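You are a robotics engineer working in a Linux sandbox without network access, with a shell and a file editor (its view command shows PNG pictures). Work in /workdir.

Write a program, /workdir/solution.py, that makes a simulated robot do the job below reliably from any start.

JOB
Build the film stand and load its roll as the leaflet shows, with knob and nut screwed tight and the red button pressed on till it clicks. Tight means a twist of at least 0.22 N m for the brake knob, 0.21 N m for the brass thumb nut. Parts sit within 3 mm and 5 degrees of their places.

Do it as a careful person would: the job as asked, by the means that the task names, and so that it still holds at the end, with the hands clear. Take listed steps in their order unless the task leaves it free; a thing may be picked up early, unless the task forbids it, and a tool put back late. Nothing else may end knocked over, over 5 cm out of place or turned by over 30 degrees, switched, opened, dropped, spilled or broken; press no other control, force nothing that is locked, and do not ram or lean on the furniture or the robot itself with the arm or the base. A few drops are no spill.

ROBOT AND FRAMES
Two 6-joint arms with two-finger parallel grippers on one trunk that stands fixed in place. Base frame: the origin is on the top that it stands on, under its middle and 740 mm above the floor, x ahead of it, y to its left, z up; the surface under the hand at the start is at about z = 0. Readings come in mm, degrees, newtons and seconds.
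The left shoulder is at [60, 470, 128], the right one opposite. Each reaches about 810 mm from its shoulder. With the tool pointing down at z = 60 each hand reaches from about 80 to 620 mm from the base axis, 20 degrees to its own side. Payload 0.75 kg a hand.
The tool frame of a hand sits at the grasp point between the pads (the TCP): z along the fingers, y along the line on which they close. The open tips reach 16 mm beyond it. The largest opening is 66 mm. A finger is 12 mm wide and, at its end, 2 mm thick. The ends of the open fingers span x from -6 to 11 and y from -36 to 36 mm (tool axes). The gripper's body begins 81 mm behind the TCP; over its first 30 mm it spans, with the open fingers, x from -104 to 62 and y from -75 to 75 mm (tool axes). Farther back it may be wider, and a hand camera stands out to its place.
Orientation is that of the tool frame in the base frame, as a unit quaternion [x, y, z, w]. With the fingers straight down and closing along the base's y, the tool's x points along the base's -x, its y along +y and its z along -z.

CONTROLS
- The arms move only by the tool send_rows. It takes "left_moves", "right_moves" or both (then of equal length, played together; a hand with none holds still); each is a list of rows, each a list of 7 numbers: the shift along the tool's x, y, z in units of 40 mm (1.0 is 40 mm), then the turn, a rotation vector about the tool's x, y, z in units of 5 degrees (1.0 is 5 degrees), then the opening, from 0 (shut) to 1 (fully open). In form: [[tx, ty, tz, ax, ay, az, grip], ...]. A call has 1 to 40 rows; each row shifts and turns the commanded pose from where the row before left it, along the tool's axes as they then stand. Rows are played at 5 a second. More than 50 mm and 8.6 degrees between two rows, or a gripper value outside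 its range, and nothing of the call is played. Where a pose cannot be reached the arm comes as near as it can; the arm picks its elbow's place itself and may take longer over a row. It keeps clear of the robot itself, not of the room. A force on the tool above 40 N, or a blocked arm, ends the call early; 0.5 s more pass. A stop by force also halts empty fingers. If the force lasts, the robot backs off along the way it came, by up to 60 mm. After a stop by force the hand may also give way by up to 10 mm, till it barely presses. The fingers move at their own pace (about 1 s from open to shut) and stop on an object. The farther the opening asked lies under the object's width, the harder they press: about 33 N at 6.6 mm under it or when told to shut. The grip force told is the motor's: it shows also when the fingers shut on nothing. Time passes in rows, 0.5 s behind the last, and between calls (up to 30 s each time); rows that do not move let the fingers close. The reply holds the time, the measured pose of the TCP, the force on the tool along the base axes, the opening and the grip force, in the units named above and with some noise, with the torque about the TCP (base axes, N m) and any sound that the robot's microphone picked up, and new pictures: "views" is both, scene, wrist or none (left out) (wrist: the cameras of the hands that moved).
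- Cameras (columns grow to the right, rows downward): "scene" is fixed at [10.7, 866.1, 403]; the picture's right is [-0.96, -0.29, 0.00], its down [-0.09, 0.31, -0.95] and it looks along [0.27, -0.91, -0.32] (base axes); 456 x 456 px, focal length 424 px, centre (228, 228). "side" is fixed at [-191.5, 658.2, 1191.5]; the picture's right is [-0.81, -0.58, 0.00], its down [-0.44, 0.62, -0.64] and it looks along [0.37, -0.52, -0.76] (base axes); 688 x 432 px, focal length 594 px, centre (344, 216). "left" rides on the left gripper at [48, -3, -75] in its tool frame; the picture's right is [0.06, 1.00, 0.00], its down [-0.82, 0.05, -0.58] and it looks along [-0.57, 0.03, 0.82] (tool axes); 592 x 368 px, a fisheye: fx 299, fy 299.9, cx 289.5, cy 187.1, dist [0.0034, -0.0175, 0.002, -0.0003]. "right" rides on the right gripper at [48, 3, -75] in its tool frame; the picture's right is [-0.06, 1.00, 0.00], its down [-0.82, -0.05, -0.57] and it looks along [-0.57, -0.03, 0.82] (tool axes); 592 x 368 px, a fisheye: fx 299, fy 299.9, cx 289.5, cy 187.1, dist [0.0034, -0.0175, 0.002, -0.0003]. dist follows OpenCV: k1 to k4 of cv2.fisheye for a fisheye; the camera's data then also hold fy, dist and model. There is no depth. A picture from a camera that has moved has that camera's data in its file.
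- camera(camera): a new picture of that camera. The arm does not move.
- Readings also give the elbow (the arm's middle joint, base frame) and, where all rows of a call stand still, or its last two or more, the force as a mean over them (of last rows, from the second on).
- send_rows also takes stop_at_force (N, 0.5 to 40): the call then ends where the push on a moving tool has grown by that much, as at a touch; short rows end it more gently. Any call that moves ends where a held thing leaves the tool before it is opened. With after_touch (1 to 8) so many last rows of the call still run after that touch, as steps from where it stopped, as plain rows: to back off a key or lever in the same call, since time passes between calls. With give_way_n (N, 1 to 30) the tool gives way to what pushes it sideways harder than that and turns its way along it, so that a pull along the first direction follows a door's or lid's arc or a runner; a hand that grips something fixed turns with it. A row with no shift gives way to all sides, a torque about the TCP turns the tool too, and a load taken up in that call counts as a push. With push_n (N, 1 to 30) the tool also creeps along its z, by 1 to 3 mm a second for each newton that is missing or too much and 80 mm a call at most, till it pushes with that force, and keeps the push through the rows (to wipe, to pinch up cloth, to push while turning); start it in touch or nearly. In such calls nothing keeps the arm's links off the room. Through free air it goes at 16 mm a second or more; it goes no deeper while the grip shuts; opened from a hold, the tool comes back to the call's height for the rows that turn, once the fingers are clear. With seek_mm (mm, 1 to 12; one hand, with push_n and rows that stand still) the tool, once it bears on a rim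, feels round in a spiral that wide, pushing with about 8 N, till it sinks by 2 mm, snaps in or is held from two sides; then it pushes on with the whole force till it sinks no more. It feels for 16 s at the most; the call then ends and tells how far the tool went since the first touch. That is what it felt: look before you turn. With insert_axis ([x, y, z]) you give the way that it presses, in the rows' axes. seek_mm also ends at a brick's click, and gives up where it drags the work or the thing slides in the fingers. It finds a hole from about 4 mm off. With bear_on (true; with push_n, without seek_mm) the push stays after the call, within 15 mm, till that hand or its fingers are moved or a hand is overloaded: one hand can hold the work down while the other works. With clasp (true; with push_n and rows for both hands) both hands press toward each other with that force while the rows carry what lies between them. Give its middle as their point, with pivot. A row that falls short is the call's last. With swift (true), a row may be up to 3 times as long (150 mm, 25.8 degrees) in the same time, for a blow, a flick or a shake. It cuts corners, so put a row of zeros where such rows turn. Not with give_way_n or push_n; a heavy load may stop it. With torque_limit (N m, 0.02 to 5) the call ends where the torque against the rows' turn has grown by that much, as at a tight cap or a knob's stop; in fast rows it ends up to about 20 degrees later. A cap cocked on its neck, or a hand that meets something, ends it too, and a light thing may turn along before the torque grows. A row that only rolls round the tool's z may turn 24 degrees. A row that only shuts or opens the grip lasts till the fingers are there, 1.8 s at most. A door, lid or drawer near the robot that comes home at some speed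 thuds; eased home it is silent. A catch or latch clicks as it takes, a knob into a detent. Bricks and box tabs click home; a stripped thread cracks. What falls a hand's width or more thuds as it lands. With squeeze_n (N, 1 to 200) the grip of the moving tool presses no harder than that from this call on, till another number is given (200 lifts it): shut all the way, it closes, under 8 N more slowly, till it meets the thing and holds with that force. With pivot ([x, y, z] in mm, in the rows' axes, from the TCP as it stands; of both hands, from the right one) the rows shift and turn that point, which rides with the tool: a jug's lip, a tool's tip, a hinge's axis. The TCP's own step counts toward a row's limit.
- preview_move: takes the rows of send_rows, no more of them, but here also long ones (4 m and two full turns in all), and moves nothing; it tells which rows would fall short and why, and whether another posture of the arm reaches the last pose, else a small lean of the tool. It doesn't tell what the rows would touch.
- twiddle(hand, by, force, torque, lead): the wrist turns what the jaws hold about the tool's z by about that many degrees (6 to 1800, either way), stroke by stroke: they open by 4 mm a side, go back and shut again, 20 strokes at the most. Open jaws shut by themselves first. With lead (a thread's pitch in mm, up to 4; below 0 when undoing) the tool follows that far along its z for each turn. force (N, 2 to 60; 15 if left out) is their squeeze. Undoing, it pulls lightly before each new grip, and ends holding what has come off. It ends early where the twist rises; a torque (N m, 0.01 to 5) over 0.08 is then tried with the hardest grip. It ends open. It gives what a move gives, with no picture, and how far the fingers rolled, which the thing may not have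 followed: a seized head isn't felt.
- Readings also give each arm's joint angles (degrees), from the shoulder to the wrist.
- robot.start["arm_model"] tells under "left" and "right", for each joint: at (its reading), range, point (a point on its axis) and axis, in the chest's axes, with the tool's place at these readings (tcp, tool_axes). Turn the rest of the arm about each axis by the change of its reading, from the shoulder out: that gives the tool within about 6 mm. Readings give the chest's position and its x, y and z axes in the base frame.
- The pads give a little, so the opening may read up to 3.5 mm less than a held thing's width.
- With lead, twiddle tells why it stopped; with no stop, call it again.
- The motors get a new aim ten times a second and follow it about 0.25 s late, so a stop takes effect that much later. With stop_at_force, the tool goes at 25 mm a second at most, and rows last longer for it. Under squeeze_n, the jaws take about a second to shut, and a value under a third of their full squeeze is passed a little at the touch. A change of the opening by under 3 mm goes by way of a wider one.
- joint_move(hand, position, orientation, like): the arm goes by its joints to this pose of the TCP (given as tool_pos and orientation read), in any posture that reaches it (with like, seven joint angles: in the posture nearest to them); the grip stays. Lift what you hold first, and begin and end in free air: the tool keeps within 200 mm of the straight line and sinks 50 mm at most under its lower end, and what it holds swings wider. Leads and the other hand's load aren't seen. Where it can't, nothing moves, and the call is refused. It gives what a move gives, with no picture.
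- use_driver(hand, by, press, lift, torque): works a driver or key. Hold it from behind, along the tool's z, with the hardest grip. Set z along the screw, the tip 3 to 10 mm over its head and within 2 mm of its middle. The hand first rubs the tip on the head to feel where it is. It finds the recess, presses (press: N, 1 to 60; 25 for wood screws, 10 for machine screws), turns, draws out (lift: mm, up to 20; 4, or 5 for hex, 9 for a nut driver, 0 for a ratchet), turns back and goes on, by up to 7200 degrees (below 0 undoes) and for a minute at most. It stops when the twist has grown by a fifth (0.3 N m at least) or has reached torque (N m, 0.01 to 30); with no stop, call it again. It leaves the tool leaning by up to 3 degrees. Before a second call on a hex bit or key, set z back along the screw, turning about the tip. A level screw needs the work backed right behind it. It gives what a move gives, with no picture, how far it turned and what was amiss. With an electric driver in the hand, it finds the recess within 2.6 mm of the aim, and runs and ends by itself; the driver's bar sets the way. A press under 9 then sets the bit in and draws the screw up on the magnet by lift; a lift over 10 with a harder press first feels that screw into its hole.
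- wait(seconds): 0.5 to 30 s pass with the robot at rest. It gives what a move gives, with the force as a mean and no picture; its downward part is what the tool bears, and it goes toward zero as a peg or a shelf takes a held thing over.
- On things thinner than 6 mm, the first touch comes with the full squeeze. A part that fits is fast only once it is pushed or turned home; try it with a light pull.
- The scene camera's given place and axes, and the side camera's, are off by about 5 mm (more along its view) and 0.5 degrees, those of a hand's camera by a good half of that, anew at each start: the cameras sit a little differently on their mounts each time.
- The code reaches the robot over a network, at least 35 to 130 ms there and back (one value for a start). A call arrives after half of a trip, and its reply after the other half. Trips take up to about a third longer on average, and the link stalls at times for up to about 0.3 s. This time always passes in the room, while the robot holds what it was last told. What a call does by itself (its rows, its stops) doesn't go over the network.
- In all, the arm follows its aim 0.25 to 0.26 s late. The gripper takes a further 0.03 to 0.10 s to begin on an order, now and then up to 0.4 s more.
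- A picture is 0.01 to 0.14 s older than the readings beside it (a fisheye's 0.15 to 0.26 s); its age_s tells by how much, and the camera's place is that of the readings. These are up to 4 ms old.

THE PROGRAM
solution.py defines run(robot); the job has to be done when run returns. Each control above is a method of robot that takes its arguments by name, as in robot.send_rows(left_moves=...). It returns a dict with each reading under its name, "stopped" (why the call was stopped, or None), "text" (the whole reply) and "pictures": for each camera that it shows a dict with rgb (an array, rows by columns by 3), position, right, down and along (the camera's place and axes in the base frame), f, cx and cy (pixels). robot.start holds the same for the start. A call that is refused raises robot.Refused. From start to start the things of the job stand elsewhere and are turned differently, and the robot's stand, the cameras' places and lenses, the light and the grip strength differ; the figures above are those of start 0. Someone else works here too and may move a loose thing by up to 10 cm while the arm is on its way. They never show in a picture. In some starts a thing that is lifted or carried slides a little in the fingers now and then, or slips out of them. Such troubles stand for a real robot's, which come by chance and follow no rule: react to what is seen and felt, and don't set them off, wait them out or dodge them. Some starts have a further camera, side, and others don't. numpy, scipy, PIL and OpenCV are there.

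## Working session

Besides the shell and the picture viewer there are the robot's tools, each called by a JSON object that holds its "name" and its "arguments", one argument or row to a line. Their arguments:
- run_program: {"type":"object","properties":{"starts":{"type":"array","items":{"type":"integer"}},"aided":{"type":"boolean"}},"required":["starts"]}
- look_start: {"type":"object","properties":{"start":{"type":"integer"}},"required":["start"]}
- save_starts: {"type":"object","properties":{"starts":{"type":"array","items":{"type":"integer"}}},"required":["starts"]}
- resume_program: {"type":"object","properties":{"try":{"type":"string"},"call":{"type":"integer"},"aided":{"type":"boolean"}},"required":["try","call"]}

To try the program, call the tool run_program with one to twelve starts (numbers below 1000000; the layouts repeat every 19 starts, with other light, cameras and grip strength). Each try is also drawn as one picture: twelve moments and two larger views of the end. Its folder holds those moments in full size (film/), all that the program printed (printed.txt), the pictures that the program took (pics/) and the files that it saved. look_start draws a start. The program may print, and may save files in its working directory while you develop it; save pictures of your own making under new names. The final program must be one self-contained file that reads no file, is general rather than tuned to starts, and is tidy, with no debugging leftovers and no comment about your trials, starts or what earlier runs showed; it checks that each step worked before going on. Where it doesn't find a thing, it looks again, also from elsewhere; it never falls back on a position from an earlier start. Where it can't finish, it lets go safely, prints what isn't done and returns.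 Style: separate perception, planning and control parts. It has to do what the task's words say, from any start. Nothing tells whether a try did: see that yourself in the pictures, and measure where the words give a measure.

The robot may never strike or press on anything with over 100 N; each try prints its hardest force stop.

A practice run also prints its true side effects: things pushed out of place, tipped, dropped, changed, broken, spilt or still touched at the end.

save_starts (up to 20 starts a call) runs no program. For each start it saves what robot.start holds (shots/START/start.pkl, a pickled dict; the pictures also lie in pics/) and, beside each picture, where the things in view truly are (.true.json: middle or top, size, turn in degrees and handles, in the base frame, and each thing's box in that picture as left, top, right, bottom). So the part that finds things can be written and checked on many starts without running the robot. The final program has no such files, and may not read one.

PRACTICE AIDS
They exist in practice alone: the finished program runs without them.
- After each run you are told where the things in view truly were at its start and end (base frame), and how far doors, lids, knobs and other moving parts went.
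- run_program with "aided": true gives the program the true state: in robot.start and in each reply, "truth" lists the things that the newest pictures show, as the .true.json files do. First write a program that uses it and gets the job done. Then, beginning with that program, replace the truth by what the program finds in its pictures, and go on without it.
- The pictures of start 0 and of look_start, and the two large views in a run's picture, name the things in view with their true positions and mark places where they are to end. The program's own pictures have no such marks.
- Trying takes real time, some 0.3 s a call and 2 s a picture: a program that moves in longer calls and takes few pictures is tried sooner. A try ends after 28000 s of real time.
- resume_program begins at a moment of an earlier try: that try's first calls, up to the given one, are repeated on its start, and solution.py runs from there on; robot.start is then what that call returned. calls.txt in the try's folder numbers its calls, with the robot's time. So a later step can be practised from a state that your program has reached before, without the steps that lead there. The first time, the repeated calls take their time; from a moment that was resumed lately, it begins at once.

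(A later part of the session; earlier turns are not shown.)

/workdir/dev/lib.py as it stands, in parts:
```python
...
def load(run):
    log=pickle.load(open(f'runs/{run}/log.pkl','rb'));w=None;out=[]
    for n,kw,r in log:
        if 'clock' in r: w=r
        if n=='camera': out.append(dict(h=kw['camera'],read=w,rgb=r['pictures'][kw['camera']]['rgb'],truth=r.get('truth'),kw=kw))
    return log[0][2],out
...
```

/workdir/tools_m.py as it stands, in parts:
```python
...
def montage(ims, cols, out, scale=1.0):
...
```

```bash
cd /workdir && cat src/e_plan.py src/f_control.py
```

```text
# ======================================================================================
# Planning
# ======================================================================================

class Room:
    """The bodies round a hand, and the table under them."""
    PLENTY = 12.0

    def __init__(self, bodies, table=True):
        self.table = table
        self.boxes = [(body, body.skin().min(0), body.skin().max(0)) for body in bodies]

    def clearance(self, points, needed):
        """The least room that is left over round the points, up to PLENTY."""
        least = min(self.PLENTY, (points[:, 2] - needed).min() if self.table else np.inf)
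        reach = needed[:, None] + self.PLENTY
        below, above = points - reach, points + reach
        lowest, highest = below.min(0), above.max(0)
        for body, low, high in self.boxes:
            if least < 0:
                break
            if (highest > low).all() and (lowest < high).all():
                near = ((above > low) & (below < high)).all(1)
                if near.any():
                    least = min(least, (body.gap(points[near]) - needed[near]).min())
        return least


@dataclass
class Choice:
    """A pose for a part, what it costs, and how far above it the fingers have to let go."""
    cost: float
    where: np.ndarray
    drop: float = 0.0


@dataclass
class Plan:
    """Which hand takes a part and how; and where it is set down on the way, if it has to be."""
    cost: float
    side: str
    load: Load
    tool: np.ndarray
    stopover: np.ndarray = None


@functools.cache
def loads_of(part, coaxial):
    """The ways of holding a part, as (cost, load, spins that give the same hold), the best first.

    A coaxial hold has the part on the axis about which the wrist rolls.
    """
    low, high = part.band
    line = UP * np.arange(low + 0.25, high, 0.5)[:, None]
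    pad_point = np.array([0 if coaxial else 4.5, 0, 8])
    pitches = (0, 12, 24, 36, 48, 60, 75, 90) + (() if part.reversible else (110, 135, 155, 180))
    pitches = (0, 2, 4) if coaxial else pitches
    sides = [(90 if part is BAR else 0, part.width, 0.0)] + [(30, 43.0, 1.0)] * (part is KNOB and not coaxial)
    spins = tuple(np.arange(0, 360, part.period or 15))
    found = []
    for pitch, height, (spin, width, cost) in itertools.product(
            {sign * pitch for pitch in pitches for sign in (1, -1)},
            np.arange(low - 6, high + 6, max(1.5, (high - low) / 8)), sides):
        tool = pose(UP * height, about_z(spin) @ about_y(-pitch) @ FINGERS_DOWN) @ pose(-pad_point)
        load = Load(part, invert(tool), width)
        x, _, z = apply(load.pose, line).T
        back, front, _ = finger_section(z)
        contact = 0.5 * ((z < FINGER_TIP - 0.5) & (z > -20) & (x > back) & (x < front)).sum()
        if contact > 4.5 and load.body(np.eye(4)).gap(gripper_surface(2 * part.radius + 2 if part.period else width + 2)[0]).min() > 0.9:
            lever = abs(height - part.height / 2) * (0.01 + abs(np.sin(np.radians(pitch))) / 40)
            found.append((cost + 8 / contact + lever + abs(pitch) / (2.5 if coaxial else 30), load, spins))
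    return sorted(found, key=lambda entry: entry[0])


def strain(joints):
    """How awkward a posture is: the arm stretched, or the wrist straight or wound up."""
    return max(0, 50 - joints[2]) / 20 + max(0, 40 - joints[4]) / 15 + (joints[3] / 90) ** 2 + (joints[5] / 150) ** 2


def entry_height(part):
    """How far above its place a part has to be to pass over the end of its rod."""
    return (STUD if part is BUTTON else SPINDLE).skin()[:, 2].max() - part.place[2]


class Planner:
    """Finds holds, postures and routes in the scene, for handling one part."""
    HOVER, PICK_PLAY, RELEASE_PLAY, LONGEST_DROP, CRUISING_HEIGHT = 55.0, 8.0, 5.0, 36.0, 115.0

    def __init__(self, scene, calibrations, part=None):
        self.scene, self.calibrations, self.part = scene, calibrations, part
        self.room = Room(scene.bodies(but=part))
        self.surroundings = Room(scene.furniture() + scene.rods() + scene.parts(but=part), table=False)

    def posture(self, side, tool):
        joints = self.calibrations[side].joints_for(tool)
        return joints if self.calibrations[side].arm.allows(joints) else None

    def _surface(self, side, joints, tool, opening):
        """Points on the gripper and in the forearm, and the room that each needs."""
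        points, needed = gripper_surface(opening)
        forearm = apply(self.calibrations[side].arm.links(joints)[1], UP * np.linspace(0, Arm.FOREARM, 7)[:, None])
        return np.concatenate([apply(tool, points), forearm]), np.r_[needed, np.full(7, 55.0)]

    def _cost(self, side, tools, opening, rooms=()):
        """The cost of passing through the tool poses; None if one is out of reach or not clear."""
        postures = []
        for tool in tools:
            postures.append(self.posture(side, tool))
            if postures[-1] is None:
                return None
        surfaces = []
        for joints, tool in zip(postures, tools):
            surfaces.append(self._surface(side, joints, tool, opening))
            if any(room.clearance(*surfaces[-1]) < 0 for room in (self.room, *rooms)):
                return None
        return max(map(strain, postures)) + (1 - self.surroundings.clearance(*surfaces[0]) / Room.PLENTY) ** 2

    def _can_let_go(self, side, load, tool):
        return all(self._cost(side, [tool], load.opening(play)) is not None for play in (self.RELEASE_PLAY, 0))

    def hover_over(self, tool):
        """The pose from which the hand looks at a part and goes in to take it."""
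        return tool @ pose(-UP * self.HOVER)

    def pick(self, side, load, spins, where):
        """The best turn of a lying part's frame for taking it with that hold."""
        itself, choices = Room([self.part.at(where)], table=False), []
        for spin in spins:
            turned = where @ pose(rotation=about_z(spin))
            tool = load.tool_for(turned)
            if tool[2, 2] < -0.45:
                way = [tool, between(tool, self.hover_over(tool), 0.4), self.hover_over(tool), raised(tool, 40)]
                cost = self._cost(side, way, load.opening(self.PICK_PLAY), [itself])
                if cost is not None:
                    choices.append(Choice(cost + 2 * abs(tool[2, 1]), turned))
        return min(choices, key=lambda choice: choice.cost, default=None)

    def mount(self, side, load, spins):
        """The best turn of the part for putting it on its rod."""
        choices, entry = [], entry_height(self.part)
        for spin in spins:
            where = self.scene.place_of(self.part) @ pose(rotation=about_z(spin))
            tool, opening = load.tool_for(where), load.opening(self.RELEASE_PLAY)
            top = raised(tool, entry + (4 if self.part.torque else 14))
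            if self.posture(side, top) is None:
                continue
            drops = np.arange(0, self.LONGEST_DROP + 1, 3) if self.part in SLIDING_PARTS else [0]
            drop = next((d for d in drops if self._can_let_go(side, load, raised(tool, d))), None)
            if drop is not None:
                cost = self._cost(side, [*(raised(tool, h) for h in np.arange(drop, entry, 25)), top], opening)
                if cost is not None:
                    choices.append(Choice(cost + drop / 40, where, drop))
        return min(choices, key=lambda choice: choice.cost, default=None)

    def set_down(self, side, load, spot, tilt):
        """The best pose for setting the part down at a spot, leaning by the tilt toward the hand's side."""
        choices, lean = [], load.pose[2, :3] * [1, 1, 0]
        axis = cross(UP, unit(lean)) if np.linalg.norm(lean) > 0.05 else load.pose[1, :3]
        for yaw in range(0, 360, 15):
            middle = pose(spot, about_z(yaw) @ turn(axis * tilt))
            where = self.scene.settled(self.part, middle @ invert(self.part.to_middle))
            tool = load.tool_for(raised(where, 1))
            cost = self._cost(side, [tool, raised(tool, 40), self.hover_over(tool)], load.opening(self.RELEASE_PLAY))
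            if cost is not None:
                choices.append(Choice(cost, where))
        return min(choices, key=lambda choice: choice.cost, default=None)

    def _frames(self, where):
        """The part's frame turned so that its y is level, and upside down as well where that is the same."""
        if not self.part.period and abs(where[2, 2]) < 0.999:
            where = where @ pose(rotation=about_z(np.degrees(np.arctan2(where[2, 1], where[2, 0]))))
        return [where] + [where @ pose(UP * self.part.height, about_y(180))] * int(self.part.reversible and where[2, 2] < 0.7)

    def _picks(self, where, coaxial, sides):
        """The ways of taking the part, by the cost of their holds."""
        for (cost, load, spins), side, frame in itertools.product(loads_of(self.part, coaxial), sides, self._frames(where)):
            yield cost, side, load, spins, functools.partial(self.pick, side, load, spins, frame)

    def direct(self, where, sides=HANDS):
        """The best plan that takes the part from where it lies onto its rod in one hold."""
        best = None
        for cost, side, load, spins, find_pick in self._picks(where, bool(self.part.torque), sides):
            if best and cost + 0.8 > best.cost:
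                break
            pick = find_pick()
            mount = pick and self.mount(side, load, spins)
            if mount and (not best or cost + pick.cost + mount.cost < best.cost):
                best = Plan(cost + pick.cost + mount.cost, side, load, load.tool_for(pick.where))
        return best

    def _free_spots(self):
        """Spots on the board with room round them, those that both hands reach well first."""
        spots = apply(self.scene.stand, np.mgrid[-135:91:25, -290:291:29, 30:31].reshape(3, -1).T)
        plate = Body(PLATE, self.scene.stand)
        gaps = np.min([body.gap(spots - UP * 15) for body in (plate, *self.scene.furniture(), *self.scene.parts(self.part))], 0)
        spots = spots[gaps > max(self.part.radius, self.part.height / 2) + 25]
        spots = spots[np.argsort(np.linalg.norm((spots[:, :2] - (210, 0)) * (1, 0.8), axis=1))]
        chosen = []
        for spot in spots:
            if all(np.linalg.norm(spot - other) > 45 for other in chosen):
                chosen.append(spot)
        return chosen

    def by_stopover(self, where):
        """A plan that sets the part down where it can be taken anew: upright, or as nearly so as it can be."""
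        spots = list(itertools.islice((spot for spot in self._free_spots()[:14]
                                       if self.direct(self.scene.settled(self.part, pose(spot)))), 5))
        picks = [(cost, side, load, functools.cache(find_pick)) for cost, side, load, _, find_pick in self._picks(where, False, HANDS)]
        leaning = angle_between(where[:3, 2], UP)
        for tilt in [0] + [tilt for tilt in (30, 60, 90) if tilt < leaning - 35]:
            best = None
            for cost, side, load, find_pick in picks:
                if best and cost + 0.8 > best.cost:
                    break
                if angle_between(load.pose[2, :3], -UP) - tilt < 55 and (pick := find_pick()):
                    down = next(filter(None, (self.set_down(side, load, spot, tilt) for spot in spots)), None)
                    if down and (not best or cost + pick.cost + down.cost < best.cost):
                        best = Plan(cost + pick.cost + down.cost, side, load, load.tool_for(pick.where), down.where)
            if best:
                return best
        return None

    def _lifted(self, arm, joints, height):
        """The posture with the tool that much higher, drawn toward the shoulder if it has to be."""
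        tool = raised(arm.forward(joints), height)
        inward = unit((arm.shoulder - tool[:3, 3]) * [1, 1, 0])
        postures = (arm.inverse(shifted(tool, inward * pull)) for pull in range(0, height + 1, 15))
        return next(filter(arm.allows, postures), None) if height else joints

    def _is_clear(self, side, start, end, opening, load, room_to_spare, lowest):
        arm = self.calibrations[side].arm
        span = difference(arm.forward(start), arm.forward(end))
        for joints in np.linspace(start, end, 2 + int(np.linalg.norm(span[:3]) / 15 + abs(end - start).max() / 8)):
            tool = self.calibrations[side].true_pose(joints)
            points, needed = self._surface(side, joints, tool, opening)
            if load:
                points, needed = np.concatenate([points, load.body(tool).skin()]), np.r_[needed, np.ones(len(load.part.skin))]
            if points[:, 2].min() < lowest or self.room.clearance(points, needed) < room_to_spare:
                return False
        return True

    def route(self, side, start, end, opening, load):
        """Postures that lead from one to the other: up, across and down."""
        arm = self.calibrations[side].arm
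        is_clear = functools.partial(self._is_clear, side, opening=opening, load=load)
        lowest = self.CRUISING_HEIGHT if distance(arm.forward(start), arm.forward(end)) > 70 else 0

        @functools.cache
        def above(k, height):
            foot = (start, end)[k]
            top = self._lifted(arm, foot, height)
            return top if top is not None and (not height or is_clear((3 * foot + top) / 4, top, room_to_spare=-2, lowest=0)) else None

        for heights in sorted(itertools.product((0, 25, 50, 80, 120, 170, 230), repeat=2), key=sum):
            first, second = above(0, heights[0]), above(1, heights[1])
            if first is not None and second is not None and is_clear(first, second, room_to_spare=7, lowest=lowest):
                return [first, second, end]
        raise Trouble("there is no clear route")


# ======================================================================================
# Control
# ======================================================================================

class Stopped(Trouble):
    """The robot ended a move early."""


class Link:
    """The robot and its newest readings."""

    def __init__(self, robot):
        self.robot, self.reading = robot, robot.start

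    def call(self, name, **arguments):
        try:
            reply = getattr(self.robot, name)(**arguments)
        except self.robot.Refused as refusal:
            raise Trouble(f"{name} was refused: {refusal}") from refusal
        if "clock" in reply:
            self.reading = reply
        return reply


class Hand:
    """Moves one hand to true poses, allowing for the sag and the friction of its joints."""
    SAG = np.array([0, 0.14, 0.13, 0.9, 0.45, 4.0])
    FRICTION = np.array([0.12, 0.62, 0.52, 0.23, 0.24, 0.23])
    RUN_UP = np.array([0.4, 0, 0, 0.6, 0.6, 0.6])
    MOST_ROWS = 40

    def __init__(self, link, side, vision):
        self.link, self.side, self.vision, self.arm = link, side, vision, vision.arms[side]
        self.command, self.command_known = read_pose(link.reading, side), False
        self.opening, self.load = FULL_OPENING, None
        self.lead, self.bias = np.zeros(6), np.zeros(6)

    @property
    def calibration(self):
        return self.vision.calibrations[self.side]

    @property
    def joints(self):
        return self.arm.joints_of(self.link.reading)

    @property
    def tool(self):
        return self.calibration.true_pose(self.joints)

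    @property
    def width(self):
        return self.link.reading[f"{self.side}_width"]

    def shoot(self):
        self.link.call("wait", seconds=0.5)
        picture = self.link.call("camera", camera=self.side)["pictures"][self.side]
        return Shot(self.side, picture["rgb"], self.joints, self.width)

    def _aim(self, joints):
        """The command that brings the arm to the joint angles."""
        aim = joints - self.SAG * self.arm.weight_torques(joints) + self.lead * self.FRICTION + self.bias
        return self.arm.forward(aim)

    def _lose_command(self):
        """After the robot has moved on its own, its command can only be guessed."""
        self.lead = np.zeros(6)
        self.command, self.command_known = self._aim(self.joints), False

    def _play(self, commands, **options):
        for first in range(0, len(commands), self.MOST_ROWS):
            rows = []
            for command in commands[first:first + self.MOST_ROWS]:
                row = difference(self.command, command) / [40, 40, 40, 5, 5, 5]
                rows.append([*row.tolist(), self.opening / FULL_OPENING])
                self.command = command
            reply = self.link.call("send_rows", **{f"{self.side}_moves": rows}, **options)
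            if reply["stopped"] or options.keys() - {"squeeze_n"}:
                self._lose_command()
            if reply["stopped"] and not options:
                raise Stopped(reply["stopped"])
        return reply

    def _follow(self, postures, **options):
        """Pass through the postures, one to a row, each joint led in the way that it turns."""
        commands, last = [], self.joints
        for joints in postures:
            turning = abs(joints - last) > 0.06
            self.lead = np.where(turning, np.sign(joints - last), self.lead)
            last = np.where(turning, joints, last)
            commands.append(self._aim(joints))
        return self._play(commands + commands[-1:], **options)

    def _learn(self, before, wanted):
        """Take in by how much the joints that moved have missed their aim."""
        self.bias -= 0.6 * np.clip(self.joints - wanted, -0.8, 0.8) * (abs(wanted - before) > 0.3)

    def _reset_command(self):
        """Command the present pose outright, so that the rows that follow start from a known one."""
        self.command = self._aim(self.joints)
        self.link.call("joint_move", hand=self.side, position=self.command[:3, 3].tolist(), like=self.arm.as_read(self.joints),
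                       orientation=Rotation.from_matrix(self.command[:3, :3]).as_quat().tolist())
        self.command_known = True

    def travel(self, route):
        """Go through free air by the joints, at an even pace."""
        self.bias = np.zeros(6)
        if not self.command_known:
            self._reset_command()
        corners = [self.joints, *route]
        fine = np.concatenate([np.linspace(a, b, 30) for a, b in zip(corners, corners[1:])])
        tools = [self.arm.forward(joints) for joints in fine]
        steps = np.array([difference(a, b) for a, b in zip(tools, tools[1:])]).reshape(-1, 2, 3)
        rows = np.r_[0, np.cumsum((np.linalg.norm(steps, axis=2) / [30, 6.2]).max(1) + 1e-6)]
        count = int(rows[-1]) + 1
        marks = np.r_[0.4, np.arange(1, count), count - 0.4, count] * rows[-1] / count
        self._follow(np.transpose([np.interp(marks, rows, column) for column in fine.T]))

    def _joints_for(self, tool):
        joints = self.calibration.joints_for(tool)
        if joints is None:
            raise Trouble("the pose is out of reach")
        return joints

    def glide(self, target, pace=10.0, free=True, **options):
        """Go straight to a pose, at so many mm to a row. Only a free move teaches about the joints."""
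        start, before = self.tool, self.joints
        span = difference(start, target)
        count = 1 + int(max(np.linalg.norm(span[:3]) / pace, np.linalg.norm(span[3:]) / 5))
        postures = [self._joints_for(between(start, target, (k + 1) / count)) for k in range(count)]
        reply = self._follow(postures, **options)
        if free and not options:
            self._learn(before, postures[-1])
        return reply

    def settle(self, target, point, tolerance, tries=5):
        """Come down onto a pose with a run-up, until a point of the tool is near enough to its place."""
        wanted = self._joints_for(target)
        above = self.calibration.joints_for(raised(target, 7))
        run_up = self._joints_for(raised(target, -1)) * 7 - wanted * 7 if above is None else wanted - above
        run_up = np.where(run_up < -0.1, -1, 1) * np.maximum(abs(run_up), self.RUN_UP)
        for _ in range(tries):
            self._follow([wanted - share * run_up for share in (1, 1, 0.7, 0.4, 0.15, 0)])
            miss = apply(self.tool, point) - apply(target, point)
            if np.hypot(*miss[:2]) < tolerance and abs(miss[2]) < 1.5:
                break
            self._learn(wanted - run_up, wanted)
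        return miss

    def set_opening(self, opening):
        self.opening = opening
        self._play([self.command] * 3)

    def seek(self, force, reach):
        """Feel downward for a hole, and push on into it."""
        down = self.tool[:3, :3].T @ -UP
        return self._play([self.command] * 2, push_n=force, seek_mm=reach, insert_axis=down.tolist())

    def twiddle(self, **arguments):
        reply = self.link.call("twiddle", hand=self.side, **arguments)
        self.opening = self.width
        self._lose_command()
        return reply
```

```bash
cd /workdir && cat src/g_job.py dev/harness.py dev/e1.py dev/e3.py dev/lib.py dev/layouts.py tmp/t21.py tools_m.py
```

```text
# ======================================================================================
# The job
# ======================================================================================

def on_side(side, position, yaw=0.0, pitch=0.0):
    """A tool pose given for the left hand, mirrored for the right one."""
    sign = 1 if side == "left" else -1
    return pose(np.multiply(position, [1, sign, 1]), about_z(sign * yaw) @ about_y(-pitch) @ FINGERS_DOWN)


class Job:
    """Builds the stand, part by part."""
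    PARKING = ((230, 400, 280),)
    LOOKOUTS = (((330, 110, 270), -50, 0), ((170, 190, 270), -10, -15), ((290, 230, 270), 0, -15),
                ((400, 230, 260), 0, -10), ((490, 250, 220), 10, 0))

    def __init__(self, robot):
        self.link, self.vision, self.scene = Link(robot), Vision(robot.start), None
        self.hands = {side: Hand(self.link, side, self.vision) for side in HANDS}
        self.parked = set()

    def planner(self, part=None):
        return Planner(self.scene, self.vision.calibrations, part)

    def go(self, hand, tool, part=None):
        """Take the hand to a pose by a clear route, once the other hand is out of the way."""
        for other in self.hands.values():
            if other is not hand:
                self.park(other)
        self._travel(hand, tool, part)
        self.parked.discard(hand.side)

    def park(self, hand):
        if hand.side not in self.parked:
            self._travel(hand, on_side(hand.side, *self.PARKING), None)
            self.parked.add(hand.side)

    def _travel(self, hand, tool, part):
        end = hand.calibration.joints_for(tool)
        if self.scene is None:
            hand.travel([end])
        else:
            hand.travel(self.planner(part).route(hand.side, hand.joints, end, round(max(hand.width, hand.opening)), hand.load))

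    def look(self, hand):
        return self.vision.see(hand.shoot(), self.scene, hand.load)

    def survey(self):
        shots = []
        for side, hand in self.hands.items():
            self.vision.cameras[side].find_mount(self.link.robot.start["pictures"][side]["rgb"], FULL_OPENING)
            for lookout in self.LOOKOUTS:
                self.go(hand, on_side(side, *lookout))
                shots.append(hand.shoot())
        self.scene, views = self.vision.first_scene(shots)
        find_parts(PARTS, views, self.scene)

    def close_in(self, part):
        """Hover over the part, and look and plan anew until the plan holds."""
        sides = HANDS
        for _ in range(5):
            planner, where = self.planner(part), self.scene.loose[part]
            plan = planner.direct(where, sides) or planner.direct(where) or planner.by_stopover(where)
            if not plan:
                raise Trouble("there is no way to take it")
            hand, hover = self.hands[plan.side], planner.hover_over(plan.tool)
            hand.opening = FULL_OPENING
            self.go(hand, hover)
            view = self.look(hand)
            sighting = sight(part, where, [view], self.scene, 5, 6)
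            self.scene.loose[part] = sighting.pose
            if distance(where, sighting.pose) < 8 and angle_between(where[:3, 2], sighting.pose[:3, 2]) < 8:
                return replace(plan, tool=follow(part, plan.tool, where, sighting.pose))
        raise Trouble("it does not lie still")

    def take(self, part, plan):
        hand, load = self.hands[plan.side], plan.load
        hand.opening = load.opening(Planner.PICK_PLAY)
        hand.glide(plan.tool @ pose(-UP * 30))
        hand.glide(plan.tool @ pose(-UP * 12), pace=6)
        hand.glide(plan.tool, pace=4)
        load = replace(load, pose=invert(hand.tool) @ plan.tool @ load.pose)
        load.pose[1, 3] -= part.middle(load.pose)[1]
        hand.set_opening(0)
        if not -4.5 < hand.width - load.width < 2:
            raise Trouble("the fingers did not close on it")
        hand.load = load
        del self.scene.loose[part]
        hand.glide(raised(hand.tool, 40))
        return hand

    def inspect_load(self, hand):
        view = self.look(hand)
        hand.load, support = fit_load(hand.load, view, hand.tool, self.scene.rods())
        return support


def follow(part, tool, before, after):
    """The tool pose moved as the part has moved; a round part's own turn does not count."""
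    if part.period:
        spin = difference(before, after)[5]
        return after @ pose(rotation=about_z(-part.period * round(spin / part.period))) @ invert(before) @ tool
    middle = part.middle(before)
    return shifted(turned_about(tool, middle, swing(before[:3, 2], after[:3, 2])), part.middle(after) - middle)
import pickle,io,time,traceback,os,zlib
np.set_printoptions(precision=2,suppress=True,linewidth=190)
TN={'film roll':'bundling film roll','red button':'film catch button'}
def tname(p): return TN.get(p.name,p.name)
class Spy:
    def __init__(s,robot): s._r=robot;s.start=robot.start;s.Refused=robot.Refused;s.log=[('start',{},robot.start)];s.n=0;s.truth={}
    def __getattr__(s,name):
        def f(**kw):
            r=getattr(s._r,name)(**kw);s.n+=1;s.log.append((name,kw,r))
            for t in r.get('truth') or []: s.truth[t['name']]=t
            if r.get('stopped'): print('   [%d %s stopped: %s]'%(s.n,name,r['stopped']))
            return r
        return f
    def dump(s): pickle.dump(s.log,open('log.pkl','wb'))
CLS={}
class P_(pickle.Pickler):
    def persistent_id(s,o):
        if isinstance(o,Part): return ('part',o.name)
        if isinstance(o,Spy): return ('robot',)
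        if isinstance(o,type) and globals().get(o.__name__) is o and o.__module__==Part.__module__: return ('cls',o.__name__)
    def reducer_override(s,o):
        if not isinstance(o,type) and type(o).__module__==Part.__module__ and not isinstance(o,(Part,Spy)) and hasattr(o,'__dict__'):
            import copyreg
            return (copyreg._reconstructor,(type(o),object,None),o.__dict__)
        return NotImplemented
class U_(pickle.Unpickler):
    def persistent_load(s,k):
        return {'part':lambda:next(p for p in PARTS if p.name==k[1]),'robot':lambda:s.robot,'cls':lambda:globals()[k[1]]}[k[0]]()
def checkpoint(job,tag=''):
    n=job.link.robot.n
    with open('cp_%d.pkl'%n,'wb') as f: P_(f).dump(job)
    print('CHECKPOINT',n,tag,'t',job.link.reading['clock'])
def restore(spy,run,n):
    u=U_(open('/workdir/runs/%s/cp_%d.pkl'%(run,n),'rb'));u.robot=spy;job=u.load();spy.n=n
    if 'clock' in spy.start: job.link.reading=spy.start
    return job
def truth_of(job,part):
    t=job.link.robot.truth.get(tname(part));return t and (t['centre'],t['tilt'])
def run(robot):
    spy=Spy(robot)
    try: experiment(spy)
    except Exception: print(traceback.format_exc()[-1500:])
    finally: spy.dump()
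def say(hand,tag,target=None):
    r=hand.link.reading
    print('  ',tag,'n',hand.link.robot.n,'t',r['clock'],'tool',hand.tool[:3,3],'' if target is None else 'miss %s'%(hand.tool[:3,3]-target[:3,3]),'F',r[hand.side+'_wrist_force'],'w',hand.width,'bias',hand.bias)
def insert(job,hand,part):
    pl=job.planner(part);spins=loads_of(part,False)[0][2];m=pl.mount(hand.side,hand.load,spins)
    entry=entry_height(part);print('  mount cost %.1f drop %d'%(m.cost,m.drop),'held',hand.load.pose[:3,3],turn_vector(hand.load.pose[:3,:3]))
    job.go(hand,raised(hand.load.tool_for(m.where),entry+(4 if part.torque else 12)),part)
    for k in range(2):
        b=hand.load.pose.copy();t0=hand.tool;s=job.inspect_load(hand);print('  look: tool moved',difference(t0,hand.tool),'load',difference(b,hand.load.pose),'support %.2f'%s,'est',part.middle(hand.load.body(hand.tool).pose),truth_of(job,part))
        goal=hand.load.tool_for(m.where)
        if not part.period: 
            w=hand.load.body(hand.tool).pose;goal=shifted(turned_about(hand.tool,w[:3,3],swing(w[:3,2],UP)),m.where[:3,3]-w[:3,3])
        miss=hand.settle(raised(goal,entry+3),hand.load.pose[:3,3],0.5);print('  settle',miss,'n',hand.link.robot.n)
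    return m,goal,entry
def experiment(spy):
    t=time.time();job=Job(spy);job.survey();print('stand',job.scene.stand[:3,3],turn_vector(job.scene.stand[:3,:3]),'cpu',time.time()-t)
    for s,c in job.vision.calibrations.items(): print(s,c.state[:14])
    for p in PARTS: print(p.name,p.middle(job.scene.loose[p]) if p in job.scene.loose else None,truth_of(job,p))
    checkpoint(job,'survey')
    for part in PARTS[:7]:
        print('==',part.name);plan=job.close_in(part);print('  seen',part.middle(job.scene.loose[part]),truth_of(job,part),plan.side,'stop',plan.stopover is not None)
        hand=job.take(part,plan);say(hand,'taken')
        m,goal,entry=insert(job,hand,part);checkpoint(job,'over '+part.name)
        hand.glide(raised(goal,entry-8),pace=2.5,free=False);say(hand,'in',raised(goal,entry-8))
        if hand.tool[2,3]>goal[2,3]+entry-4:
            hand.glide(raised(goal,entry+3),free=False);r=hand.seek(8,5);print(r['text'][-400:] if 0 else [l for l in r['text'].splitlines() if not l.startswith(('left','right','chest','clock'))]);say(hand,'sought',raised(goal,entry))
            if hand.tool[2,3]>goal[2,3]+entry-4: return
        hand.glide(raised(goal,m.drop),pace=6,free=False);say(hand,'low',raised(goal,m.drop))
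        hand.set_opening(hand.load.opening(5));hand.load=None;job.scene.mounted[part]=m.where
        hand.glide(raised(goal,entry+14),pace=12,free=False);v=job.look(hand)
        f=fit_part(part,m.where,[v],(1,1,5),1,3,job.scene.rods()+job.scene.parts(but=part));print('  check',f.pose[:3,3]-m.where[:3,3],'%.2f'%f.support,f.count,truth_of(job,part))
        checkpoint(job,'done '+part.name)
def note(r): return [l for l in r['text'].splitlines() if not l.startswith(('left','right','chest','clock'))]
def experiment(spy):
    job=restore(spy,'009_start6',58);part=DISC;hand=job.hands['left'];entry=entry_height(part);rng=np.random.default_rng(1)
    place=job.scene.place_of(part)
    def goal_now():
        w=hand.load.body(hand.tool).pose;return shifted(turned_about(hand.tool,w[:3,3],swing(w[:3,2],UP)),place[:3,3]-w[:3,3])
    goal=goal_now()
    def off(): return hand.load.body(hand.tool).pose[:3,3]-place[:3,3]-UP*entry
    for mode,r in [('plain',x) for x in (1,1,1.5,1.5,2,2,2,2.5,2.5,2.5,3,3)]+[('seek',x) for x in (2,2.5,3,3,4,4)]:
        hand.glide(raised(goal,entry+26),free=False)
        b=hand.load.pose.copy();s=job.inspect_load(hand);d=difference(b,hand.load.pose);goal=goal_now()
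        a=rng.uniform(0,6.28);g=shifted(goal,[r*np.cos(a),r*np.sin(a),0])
        hand.glide(shifted(raised(g,entry+16),[4,2,0]),pace=20);hand.glide(raised(g,entry+5),pace=20);o=off();t0=hand.link.reading['clock']
        if mode=='plain': hand.glide(raised(g,entry-8),pace=2.5,free=False);n=''
        else: n=note(hand.seek(6,5))
        print(mode,r,'slid',d[[0,2,4]],'before',o,'|%.1f|'%np.hypot(*o[:2]),'after',off(),hand.link.reading['left_wrist_force'],'%.0fs'%(hand.link.reading['clock']-t0),n)
import sys,pickle,json,glob,time,os; sys.path[:0]=['.']
from tools_m import montage
for _f in sorted(glob.glob('/workdir/src/*.py')): exec(compile(open(_f).read(),_f,'exec'))
np.set_printoptions(precision=2,suppress=True,linewidth=170)
def load(run):
    log=pickle.load(open(f'runs/{run}/log.pkl','rb'));w=None;out=[]
    for n,kw,r in log:
        if 'clock' in r: w=r
        if n=='camera': out.append(dict(h=kw['camera'],read=w,rgb=r['pictures'][kw['camera']]['rgb'],truth=r.get('truth'),kw=kw))
    return log[0][2],out
def draw(view,bodies,centre=None,size=70,zoom=5,gamma=1,screens=()):
    im=view.rgb[...,::-1].copy()
    if gamma!=1: im=(255*(im/255.)**gamma).astype(np.uint8)
    u0=np.zeros(2)
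    if centre is not None:
        u0=view.pixels(np.array(centre,float)).round()-size//2;M=np.float32([[zoom,0,-zoom*u0[0]+(zoom-1)/2],[0,zoom,-zoom*u0[1]+(zoom-1)/2]])
        im=cv2.warpAffine(im,M,(size*zoom,size*zoom),flags=cv2.INTER_CUBIC)
    else: zoom=1
    for b in bodies:
        e=b.outline(view.eye);e=e[view.shows(view.pixels(e.points))]
        for q,s in zip(view.pixels(e.points),e.silhouette): cv2.circle(im,tuple(np.clip((q-u0)*zoom+(zoom-1)/2,-9,9999).round().astype(int).tolist()),1 if zoom>1 else 0,(0,255,255) if s else (255,0,255),-1)
    return cv2.rotate(im,cv2.ROTATE_180)
def register_run(run,c0,extra=(),verbose=False):
    start,obs=load(run);S=pose([*c0,0]);bodies=[Body(BOARD,S,GREY),Body(PLATE,S,GREEN)]+[Body(r,S) for r in extra]
    cams={h:HandCamera(h,start) for h in HANDS};cal={h:Calibration(Arm(h,start)) for h in HANDS}
    for h in HANDS: cams[h].find_mount(start['pictures'][h]['rgb'],66)
    for o in obs:
        h=o['h']
        if h not in HANDS: continue
        q=cal[h].arm.joints_of(o['read']);tool,cov=cal[h].predict(q);v=cams[h].view(o['rgb'],tool,o['read'][h+'_width'])
        sd=np.sqrt(np.diag(cov));blur=float(np.clip(1.0*sd[:3].max()+3*sd[3:].max(),2.5,20))
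        f=register(v,tool,cov,Scene(S)) or Fit(tool,cov,0,0);t2=f.pose
        if verbose: print(h[0],'%.1f %.2f %d'%(blur,f.support,f.count),difference(tool,t2),np.sqrt(np.diag(f.covariance)))
        if f.support>.5: cal[h].correct(t2,f.covariance);v.pose=t2@cams[h].mount
        g=np.mgrid[-160:121:10,-320:321:10,12:13].reshape(3,-1).T;g=g[(abs(g[:,0])>80)|(abs(g[:,1])>115)];u=v.pixels(apply(S,g));u=u[v.shows(u)].round().astype(int)
        if len(u)>300 and f.support>.6: cams[h].grey=np.median(o['rgb'][u[:,1],u[:,0]],0);v.balance(cams[h].grey)
        o.update(view=v,fit=f,tool=t2,S=S)
    return [o for o in obs if 'view' in o]
TN={'film roll':'bundling film roll','red button':'film catch button'}
def tname(p): return TN.get(p.name,p.name)
def track(run):
    """commands in joint space per call"""
    log=pickle.load(open(f'runs/{run}/log.pkl','rb'));st=log[0][2];A={h:Arm(h,pickle.load(open('shots/0/start.pkl','rb'))) for h in HANDS};C={h:read_pose(st,h) for h in HANDS};last=st
    for i,(n,kw,r) in enumerate(log):
        if n=='joint_move': C[kw['hand']]=pose(kw['position'],Rotation.from_quat(kw['orientation']).as_matrix())
        if n=='send_rows':
            h=[k for k in kw if k.endswith('_moves')][0][:-6];Q=[A[h].inverse(C[h])]
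            for row in kw[h+'_moves']: C[h]=C[h]@step(np.array(row[:6])*[40,40,40,5,5,5]);Q.append(A[h].inverse(C[h]))
            yield i,h,A[h],Q,A[h].joints_of(last),A[h].joints_of(r),r,kw
            if r['stopped']: C[h]=read_pose(r,h)
        if 'clock' in r: last=r
L=pickle.load(open('tmp/layouts.pkl','rb'));st=pickle.load(open('shots/0/start.pkl','rb'))
def layout(s):
    T=L[s];c=T['film stand base']['centre'][:2] if 'film stand base' in T else {1:(303,0),7:(403,0)}[s]
    sc=Scene(pose([*c,0]))
    for p in PARTS:
        t=T[tname(p)];m=np.array(t['centre']);R=about_z(t['yaw']+(90 if p is BAR else 0))
        if t['tilt']:
            loc=m[:2]-c;d={(1,0):abs(loc[0]-130),(-1,0):abs(loc[0]+170),(0,1):abs(loc[1]-330),(0,-1):abs(loc[1]+330)}
            o=np.array([*min(d,key=d.get),0.])
            if t['tilt'] in(90,51): o=about_z(t['yaw'])@[0,1,0]
            R=turn(cross(UP,o)*t['tilt'])@R
        w=pose(m,R)@invert(p.to_middle)
        sc.loose[p]=w if t['tilt'] else sc.settled(p,w)
    return sc
exec(open('dev/lib.py').read());exec(open('dev/layouts.py').read())
cal={h:Calibration(Arm(h,st)) for h in HANDS}
def desc(pl,plan):
    l=plan.load;b=np.degrees(np.arctan2(l.pose[0,2],-l.pose[2,2]));o='%s c%.1f b%d h%.0f'%(plan.side[0],plan.cost,round(b),apply(invert(l.pose),[4.5,0,8])[2])
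    if plan.stopover is not None: return o+' STOP(%d,%d,t%d)'%(*plan.stopover[:2,3],angle_between(plan.stopover[:3,2],UP))
    m=pl.mount(plan.side,l,loads_of(pl.part,False)[0][2]);return o+' d%d'%m.drop
for s in map(int,sys.argv[1:]):
    sc=layout(s);out=[];t0=time.time()
    for p in PARTS:
        t=time.time();o=p.name.split()[-1][:5]+':'
        for k in range(3):
            pl=Planner(sc,cal,p);plan=pl.direct(sc.loose[p]) or pl.by_stopover(sc.loose[p])
            if not plan: o+=' NONE';break
            o+=' '+desc(pl,plan)
            if plan.stopover is None: break
            sc.loose[p]=plan.stopover
        out.append(o+(' %.0fs'%(time.time()-t) if time.time()-t>3 else ''));del sc.loose[p];sc.mounted[p]=sc.place_of(p)
    print(s,sc.stand[:2,3],' | '.join(out),'%.0fs'%(time.time()-t0),flush=True)
import cv2, numpy as np, pickle, json, glob, os
def montage(ims, cols, out, scale=1.0):
    h=max(i.shape[0] for i in ims); w=max(i.shape[1] for i in ims)
    rows=(len(ims)+cols-1)//cols
    M=np.zeros((rows*h,cols*w,3),np.uint8)
    for k,i in enumerate(ims):
        M[k//cols*h:k//cols*h+i.shape[0],k%cols*w:k%cols*w+i.shape[1]]=i
    if scale!=1: M=cv2.resize(M,None,fx=scale,fy=scale,interpolation=cv2.INTER_AREA if scale<1 else cv2.INTER_CUBIC)
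    cv2.imwrite(out,M)
```

View /workdir/start0/pics/000_side.png

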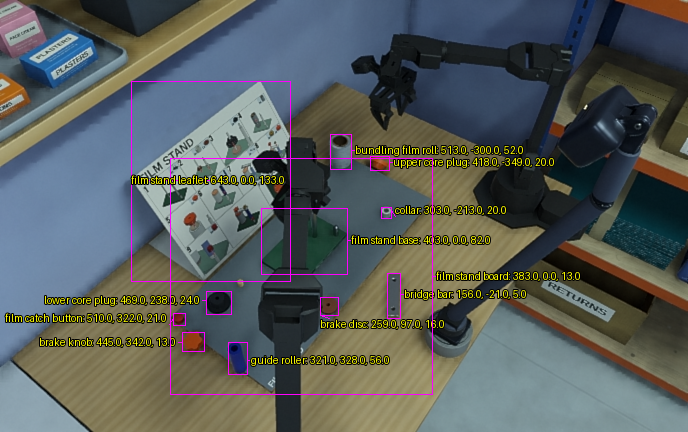

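```bash
cd /workdir && ls runs runs/009_start6 runs/009_start6/film; cat runs/009_start6/printed.txt | cut -c1-260; cat shots/0/pics/*side*.true.json | python3 -c "
import json,sys
d=json.load(sys.stdin)
for t in (d if isinstance(d,list) else d.get('things',d)): print(t)"
```

```text
runs:
002_start0
003_start6
004_start6
005_start3
005_start6
006_start0
006_start11
006_start13
006_start16
006_start18
006_start2
007_start3
008_start3
009_start5
009_start6
010_start6
011_start6

runs/009_start6:
calls.txt
cp_115.pkl
cp_121.pkl
cp_143.pkl
cp_149.pkl
cp_34.pkl
cp_58.pkl
cp_64.pkl
cp_85.pkl
cp_91.pkl
film
film.png
log.pkl
pics
printed.txt
solution.py

runs/009_start6/film:
00_0s.png
01_21s.png
02_34s.png
03_71s.png
04_90s.png
05_109s.png
06_131s.png
07_157s.png
08_188s.png
09_221s.png
10_246s.png
11_277s.png
stand [306.14   0.89   0.  ] [0.  0.  0.1] cpu 80.00206780433655
left [-0.27 -1.84  0.26 -0.68  0.   -0.35  2.75 -0.35 -1.69  0.    0.06 -0.12 -0.09 -0.03]
right [ 0.38  1.74 -0.02  0.66  0.04 -0.26 -1.66 -1.38  0.31  0.    0.07  0.05 -0.04  0.01]
brake disc [242.36 274.08  16.18] ([240.0, 273.0, 16.0], 0)
collar [ 123.78 -218.83    8.24] ([120.0, -219.0, 8.0], 0)
lower core plug [432.75 282.73  24.11] ([430.0, 281.0, 24.0], 0)
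film roll [146.3  -92.68  52.83] ([143.0, -93.0, 52.0], 0)
upper core plug [ 114.55 -327.39   12.45] ([111.0, -327.0, 13.0], 0)
guide roller [152.31 277.09  56.3 ] ([150.0, 276.0, 56.0], 0)
bridge bar [129.    69.07  17.25] ([126.0, 69.0, 16.0], 11)
brake knob [302.94 353.59  10.78] ([301.0, 352.0, 11.0], 0)
brass thumb nut [408.5  -94.99  20.16] ([405.0, -96.0, 20.0], 0)
red button [168.4  209.84  21.01] ([166.0, 209.0, 21.0], 0)
CHECKPOINT 34 survey t 43.8
== brake disc
  seen [242.3  273.81  16.  ] ([240.0, 273.0, 16.0], 0) left stop False
   taken n 43 t 77.5 tool [246.02 269.48  71.56]  F [-0.3, -1.7, -6.8] w 42.6 bias [-0.01 -0.1  -0.01  0.   -0.12 -0.01]
  mount cost 1.7 drop 33 held [ 3.45 -0.02 18.26] [ -0.36 179.64   0.34]
  look: tool moved [-0.35  0.14  0.18  0.11 -0.01  0.05] load [ 0.57 -0.02  1.56 -0.05 -0.37  0.  ] support 0.95 est [307.46  40.77 167.67] ([304.0, 40.0, 167.0], 1)
  settle [-1.35 -0.57 -2.9 ] n 51
  look: tool moved [-0.08 -0.21  0.08 -0.01  0.   -0.  ] load [-0.01 -0.02  0.04 -0.04  0.01 -0.  ] support 0.94 est [304.56  40.14 155.25] ([301.0, 39.0, 155.0], 1)
  settle [-0.23  1.17 -0.76] n 58
CHECKPOINT 58 over brake disc t 103.5
   in n 59 t 105.3 tool [308.01  38.9  161.26] miss [0.43 0.72 1.44] F [-0.2, 0.3, 2.0] w 42.2 bias [ 0.01  0.   -0.86 -0.01  0.56 -0.13]
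   low n 60 t 109.1 tool [308.66  38.3   81.24] miss [1.08 0.11 5.62] F [1.0, -0.6, 5.4] w 42.1 bias [ 0.01  0.   -0.86 -0.01  0.56 -0.13]
  check [ 0.61 -0.05  0.52] 1.00 74 ([304.0, 40.0, 30.0], 0)
CHECKPOINT 64 done brake disc t 114.6
== collar
  seen [ 124.02 -217.81    8.  ] ([120.0, -219.0, 8.0], 0) right stop False
   taken n 73 t 135.4 tool [ 130.83 -217.05   59.43]  F [-0.3, 0.0, -8.9] w 22.8 bias [ 0.   -0.08 -0.1   0.    0.04  0.  ]
  mount cost 1.6 drop 33 held [ 5.33  0.01 19.05] [ -0.21 179.91  -0.07]
  look: tool moved [ 0.58  0.76  0.6   0.03 -0.09 -0.05] load [-0.8   0.    0.64  0.04  0.78  0.  ] support 0.83 est [303.57 -39.05 173.25] ([301.0, -40.0, 173.0], 0)
  settle [0.14 0.75 0.84] n 81
  look: tool moved [ 0.1  -0.02  0.41 -0.01 -0.04  0.01] load [-0.07  0.02  0.15 -0.04 -0.    0.  ] support 0.85 est [306.27 -38.52 162.78] ([303.0, -39.0, 162.0], 0)
  settle [ 0.39 -0.2  -1.08] n 85
CHECKPOINT 85 over collar t 155.8
   in n 86 t 157.4 tool [309.43 -32.97 161.22] miss [ 0.26  0.94 -0.31] F [8.8, 15.2, 3.6] w 22.8 bias [-0.05  0.    0.11 -0.18 -0.16 -0.17]
   low n 87 t 161.0 tool [308.82 -33.45  78.73] miss [-0.35  0.46  1.4 ] F [0.5, 1.3, 5.1] w 22.8 bias [-0.05  0.    0.11 -0.18 -0.16 -0.17]
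  check [-0.28 -0.23  0.84] 0.85 46 ([303.0, -40.0, 34.0], 0)
CHECKPOINT 91 done collar t 166.5
== lower core plug
  seen [432.25 282.04  24.5 ] ([430.0, 281.0, 24.0], 0) left stop False
   taken n 100 t 183.7 tool [436.33 279.77  76.53]  F [1.2, -0.5, -7.3] w 35.0 bias [ 0.   -0.2  -0.17  0.    0.15  0.  ]
  mount cost 1.1 drop 18 held [ 3.8   0.06 26.09] [  -0.12 -179.9     0.5 ]
  look: tool moved [-0.91 -0.79 -0.16 -0.    0.2  -0.  ] load [ 0.2  -0.08  0.65 -0.43  0.22  0.  ] support 0.76 est [303.57  40.69 173.98] ([300.0, 40.0, 173.0], 1)
  settle [-2.26 -2.43  3.04] n 108
  look: tool moved [ 0.14  0.13  0.   -0.03  0.01 -0.06] load [ 1.16 -0.06 -5.1  -0.11 -3.79  0.  ] support 0.77 est [303.99  38.36 163.62] ([301.0, 38.0, 163.0], 5)
  settle [0.12 0.21 2.52] n 115
CHECKPOINT 115 over lower core plug t 210.0
   in n 116 t 212.0 tool [308.51  37.12 169.01] miss [ 0.33 -0.01 -4.54] F [12.4, -19.7, 4.3] w 34.8 bias [-0.04  0.    0.09  0.02 -0.13 -0.12]
   low n 117 t 215.8 tool [308.28  37.37  83.79] miss [0.1  0.24 1.45] F [1.6, -3.6, 5.0] w 34.8 bias [-0.04  0.    0.09  0.02 -0.13 -0.12]
  check [-0.05  0.06 -0.13] 0.85 186 ([303.0, 40.0, 46.0], 0)
CHECKPOINT 121 done lower core plug t 221.1
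== film roll
  seen [146.25 -92.11  52.54] ([143.0, -93.0, 52.0], 0) left stop False
   taken n 129 t 233.4 tool [146.85 -96.39 100.23]  F [0.5, -3.9, -9.1] w 56.8 bias [ 0.   -0.25 -0.45  0.01  0.32  0.  ]
  mount cost 0.0 drop 0 held [14.68 -0.16 52.04] [   0.19 -167.62   -0.37]
  look: tool moved [ 0.76  0.83  0.09 -0.03  0.11  0.05] load [-0.16  0.4   0.58  0.49 -0.02  0.  ] support 0.88 est [308.11  42.49 198.99] ([305.0, 41.0, 198.0], 1)
  settle [0.45 0.12 1.22] n 137
  look: tool moved [ 0.12 -0.13  0.38  0.06  0.05  0.  ] load [ 0.01  0.   -0.    0.   -0.01  0.  ] support 0.89 est [306.44  41.14 195.03] ([303.0, 40.0, 194.0], 0)
  settle [-0.05 -0.15  1.18] n 143
CHECKPOINT 143 over film roll t 257.1
   in n 144 t 258.9 tool [308.56  37.88 197.69] miss [ 0.79 -0.11  1.08] F [8.2, -14.0, 2.5] w 56.8 bias [-0.01  0.   -0.95 -0.11  0.59  0.01]
   low n 145 t 263.3 tool [309.53  36.08  98.6 ] miss [ 1.76 -1.91  3.19] F [0.3, 1.3, 4.9] w 56.7 bias [-0.01  0.   -0.95 -0.11  0.59  0.01]
  check [-0.05 -0.02  1.47] 0.99 230 ([304.0, 39.0, 82.0], 0)
CHECKPOINT 149 done film roll t 269.2
== upper core plug
   [151 send_rows stopped: stopped in row 6 (right hand): the arm was blocked (upper arm on something outside); the commanded pose is now the measured one]
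Traceback (most recent call last):
  File "solution.py", line 1706, in run
    try: experiment(spy)
         ~~~~~~~~~~^^^^^
  File "solution.py", line 1730, in experiment
    print('==',part.name);plan=job.close_in(part);print('  seen',part.middle(job.scene.loose[part]),truth_of(job,part),plan.side,'stop',plan.stopover is not None)
                               ~~~~~~~~~~~~^^^^^^
  File "solution.py", line 1628, in close_in
    self.go(hand, hover)
    ~~~~~~~^^^^^^^^^^^^^
  File "solution.py", line 1590, in go
    self._travel(hand, tool, part)
    ~~~~~~~~~~~~^^^^^^^^^^^^^^^^^^
  File "solution.py", line 1603, in _travel
    hand.travel(self.planner(part).route(hand.side, hand.joints, end, round(max(hand.width, hand.opening)), hand.load))
    ~~~~~~~~~~~^^^^^^^^^^^^^^^^^^^^^^^^^^^^^^^^^^^^^^^^^^^^^^^^^^^^^^^^^^^^^^^^^^^^^^^^^^^^^^^^^^^^^^^^^^^^^^^^^^^^^^^^
  File "solution.py", line 1512, in travel
    self._follow(np.transpose([np.interp(marks, rows, column) for column in fine.T]))
    ~~~~~~~~~~~~^^^^^^^^^^^^^^^^^^^^^^^^^^^^^^^^^^^^^^^^^^^^^^^^^^^^^^^^^^^^^^^^^^^^^
  File "solution.py", line 1487, in _follow
    return self._play(commands + commands[-1:], **options)
           ~~~~~~~~~~^^^^^^^^^^^^^^^^^^^^^^^^^^^^^^^^^^^^^
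  File "solution.py", line 1476, in _play
    raise Stopped(reply["stopped"])
<run_path>.Stopped: stopped in row 6 (right hand): the arm was blocked (upper arm on something outside); the commanded pose is now the measured one

{'name': 'brake disc', 'centre': [259.0, 97.0, 16.0], 'size': [44.0, 44.0, 8.0], 'yaw': -36.0, 'tilt': 0, 'foot_top_z': [12.0, 20.0], 'box': [320, 297, 338, 315]}
{'name': 'lower core plug', 'centre': [469.0, 238.0, 24.0], 'size': [56.0, 56.0, 23.0], 'yaw': -46.0, 'tilt': 0, 'foot_top_z': [12.0, 35.0], 'box': [206, 291, 231, 314]}
{'name': 'bundling film roll', 'centre': [513.0, -300.0, 52.0], 'size': [58.0, 58.0, 80.0], 'yaw': 158.0, 'tilt': 0, 'foot_top_z': [12.0, 92.0], 'box': [330, 134, 351, 169]}
{'name': 'upper core plug', 'centre': [418.0, -349.0, 20.0], 'size': [56.0, 56.0, 25.0], 'yaw': 176.0, 'tilt': 51, 'foot_top_z': [-15.0, 54.0], 'box': [370, 156, 389, 170]}
{'name': 'collar', 'centre': [303.0, -213.0, 20.0], 'size': [24.0, 24.0, 16.0], 'yaw': -107.0, 'tilt': 0, 'foot_top_z': [12.0, 28.0], 'box': [381, 207, 391, 218]}
{'name': 'guide roller', 'centre': [321.0, 328.0, 56.0], 'size': [28.0, 28.0, 88.0], 'yaw': 98.0, 'tilt': 0, 'foot_top_z': [12.0, 100.0], 'box': [228, 342, 247, 374]}
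{'name': 'bridge bar', 'centre': [156.0, -21.0, 5.0], 'size': [116.0, 28.0, 10.0], 'yaw': -59.0, 'tilt': 0, 'foot_top_z': [0.0, 10.0], 'box': [387, 273, 400, 318]}
{'name': 'brake knob', 'centre': [445.0, 342.0, 13.0], 'size': [42.0, 36.0, 22.0], 'yaw': -145.0, 'tilt': 11, 'foot_top_z': [-4.0, 29.0], 'box': [182, 332, 204, 351]}
{'name': 'brass thumb nut', 'centre': [499.0, -150.0, 20.0], 'size': [30.0, 30.0, 16.0], 'yaw': -167.0, 'tilt': 0, 'foot_top_z': [12.0, 28.0]}
{'name': 'film catch button', 'centre': [510.0, 322.0, 21.0], 'size': [22.0, 22.0, 17.0], 'yaw': 16.0, 'tilt': 0, 'foot_top_z': [12.0, 29.0], 'box': [173, 313, 185, 325]}
{'name': 'film stand base', 'centre': [403.0, 0.0, 82.0], 'size': [190.0, 120.0, 139.0], 'yaw': -90.0, 'tilt': 0, 'foot_top_z': [12.0, 151.0], 'box': [261, 208, 347, 274]}
{'name': 'film stand board', 'centre': [383.0, 0.0, 13.0], 'size': [660.0, 300.0, 26.0], 'yaw': -90.0, 'tilt': 0, 'foot_top_z': [0.0, 26.0], 'box': [170, 158, 432, 394]}
{'name': 'film stand leaflet', 'centre': [643.0, 0.0, 133.0], 'size': [420.0, 193.0, 265.0], 'yaw': -90.0, 'tilt': 0, 'foot_top_z': [0.0, 265.0], 'box': [131, 81, 290, 281]}
```

```bash
cd /workdir && python3 -c "
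from tools_m import *
ims=[]
for s in (0,6,2,5,13,8):
    f=glob.glob(f'shots/{s}/pics/*scene.png')[0];ims.append(cv2.imread(f))
montage(ims,3,'tmp/m.png')
"; cat runs/009_start6/calls.txt | head -20 | cut -c1-150; ls -la --time-style=full-iso runs/009_start6 runs/009_start5 | awk '{print $7,$9}'
```

```text
1 0.9 s joint_move
2 4.1 s send_rows
3 4.9 s joint_move
4 7.7 s send_rows
5 8.8 s wait
6 8.8 s camera
7 11.4 s send_rows
8 12.5 s wait
9 12.6 s camera
10 14.8 s send_rows
11 15.9 s wait
12 15.9 s camera
13 17.9 s send_rows
14 19.0 s wait
15 19.1 s camera
16 21.1 s send_rows
17 22.1 s wait
18 22.2 s camera
19 25.7 s send_rows
20 29.1 s send_rows
 
 
12:14:51.885615134 .
12:24:02.429638355 ..
00:00:00.000000000 calls.txt
12:14:11.165613416 cp_115.pkl
12:14:27.877614121 cp_121.pkl
12:09:59.397602797 cp_34.pkl
12:11:30.129606624 cp_58.pkl
12:11:47.198127888 cp_64.pkl
12:12:53.057610122 cp_88.pkl
12:13:13.477610983 cp_94.pkl
12:14:51.865615133 film
00:00:00.000000000 film.png
12:14:37.445614525 log.pkl
12:14:27.799534139 pics
12:14:37.437614524 printed.txt
12:08:16.965214928 solution.py
 
 
 
12:15:43.393617306 .
12:24:02.429638355 ..
00:00:00.000000000 calls.txt
12:13:55.545612757 cp_115.pkl
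12:14:14.909613574 cp_121.pkl
12:15:02.141615566 cp_143.pkl
12:15:19.273616289 cp_149.pkl
12:09:38.716258551 cp_34.pkl
12:11:02.861605474 cp_58.pkl
12:11:21.133606244 cp_64.pkl
12:12:18.773608676 cp_85.pkl
12:12:40.513609593 cp_91.pkl
12:15:43.369617305 film
00:00:00.000000000 film.png
12:15:28.181616664 log.pkl
12:15:19.173317434 pics
12:15:28.165616664 printed.txt
12:08:16.653418905 solution.py
```

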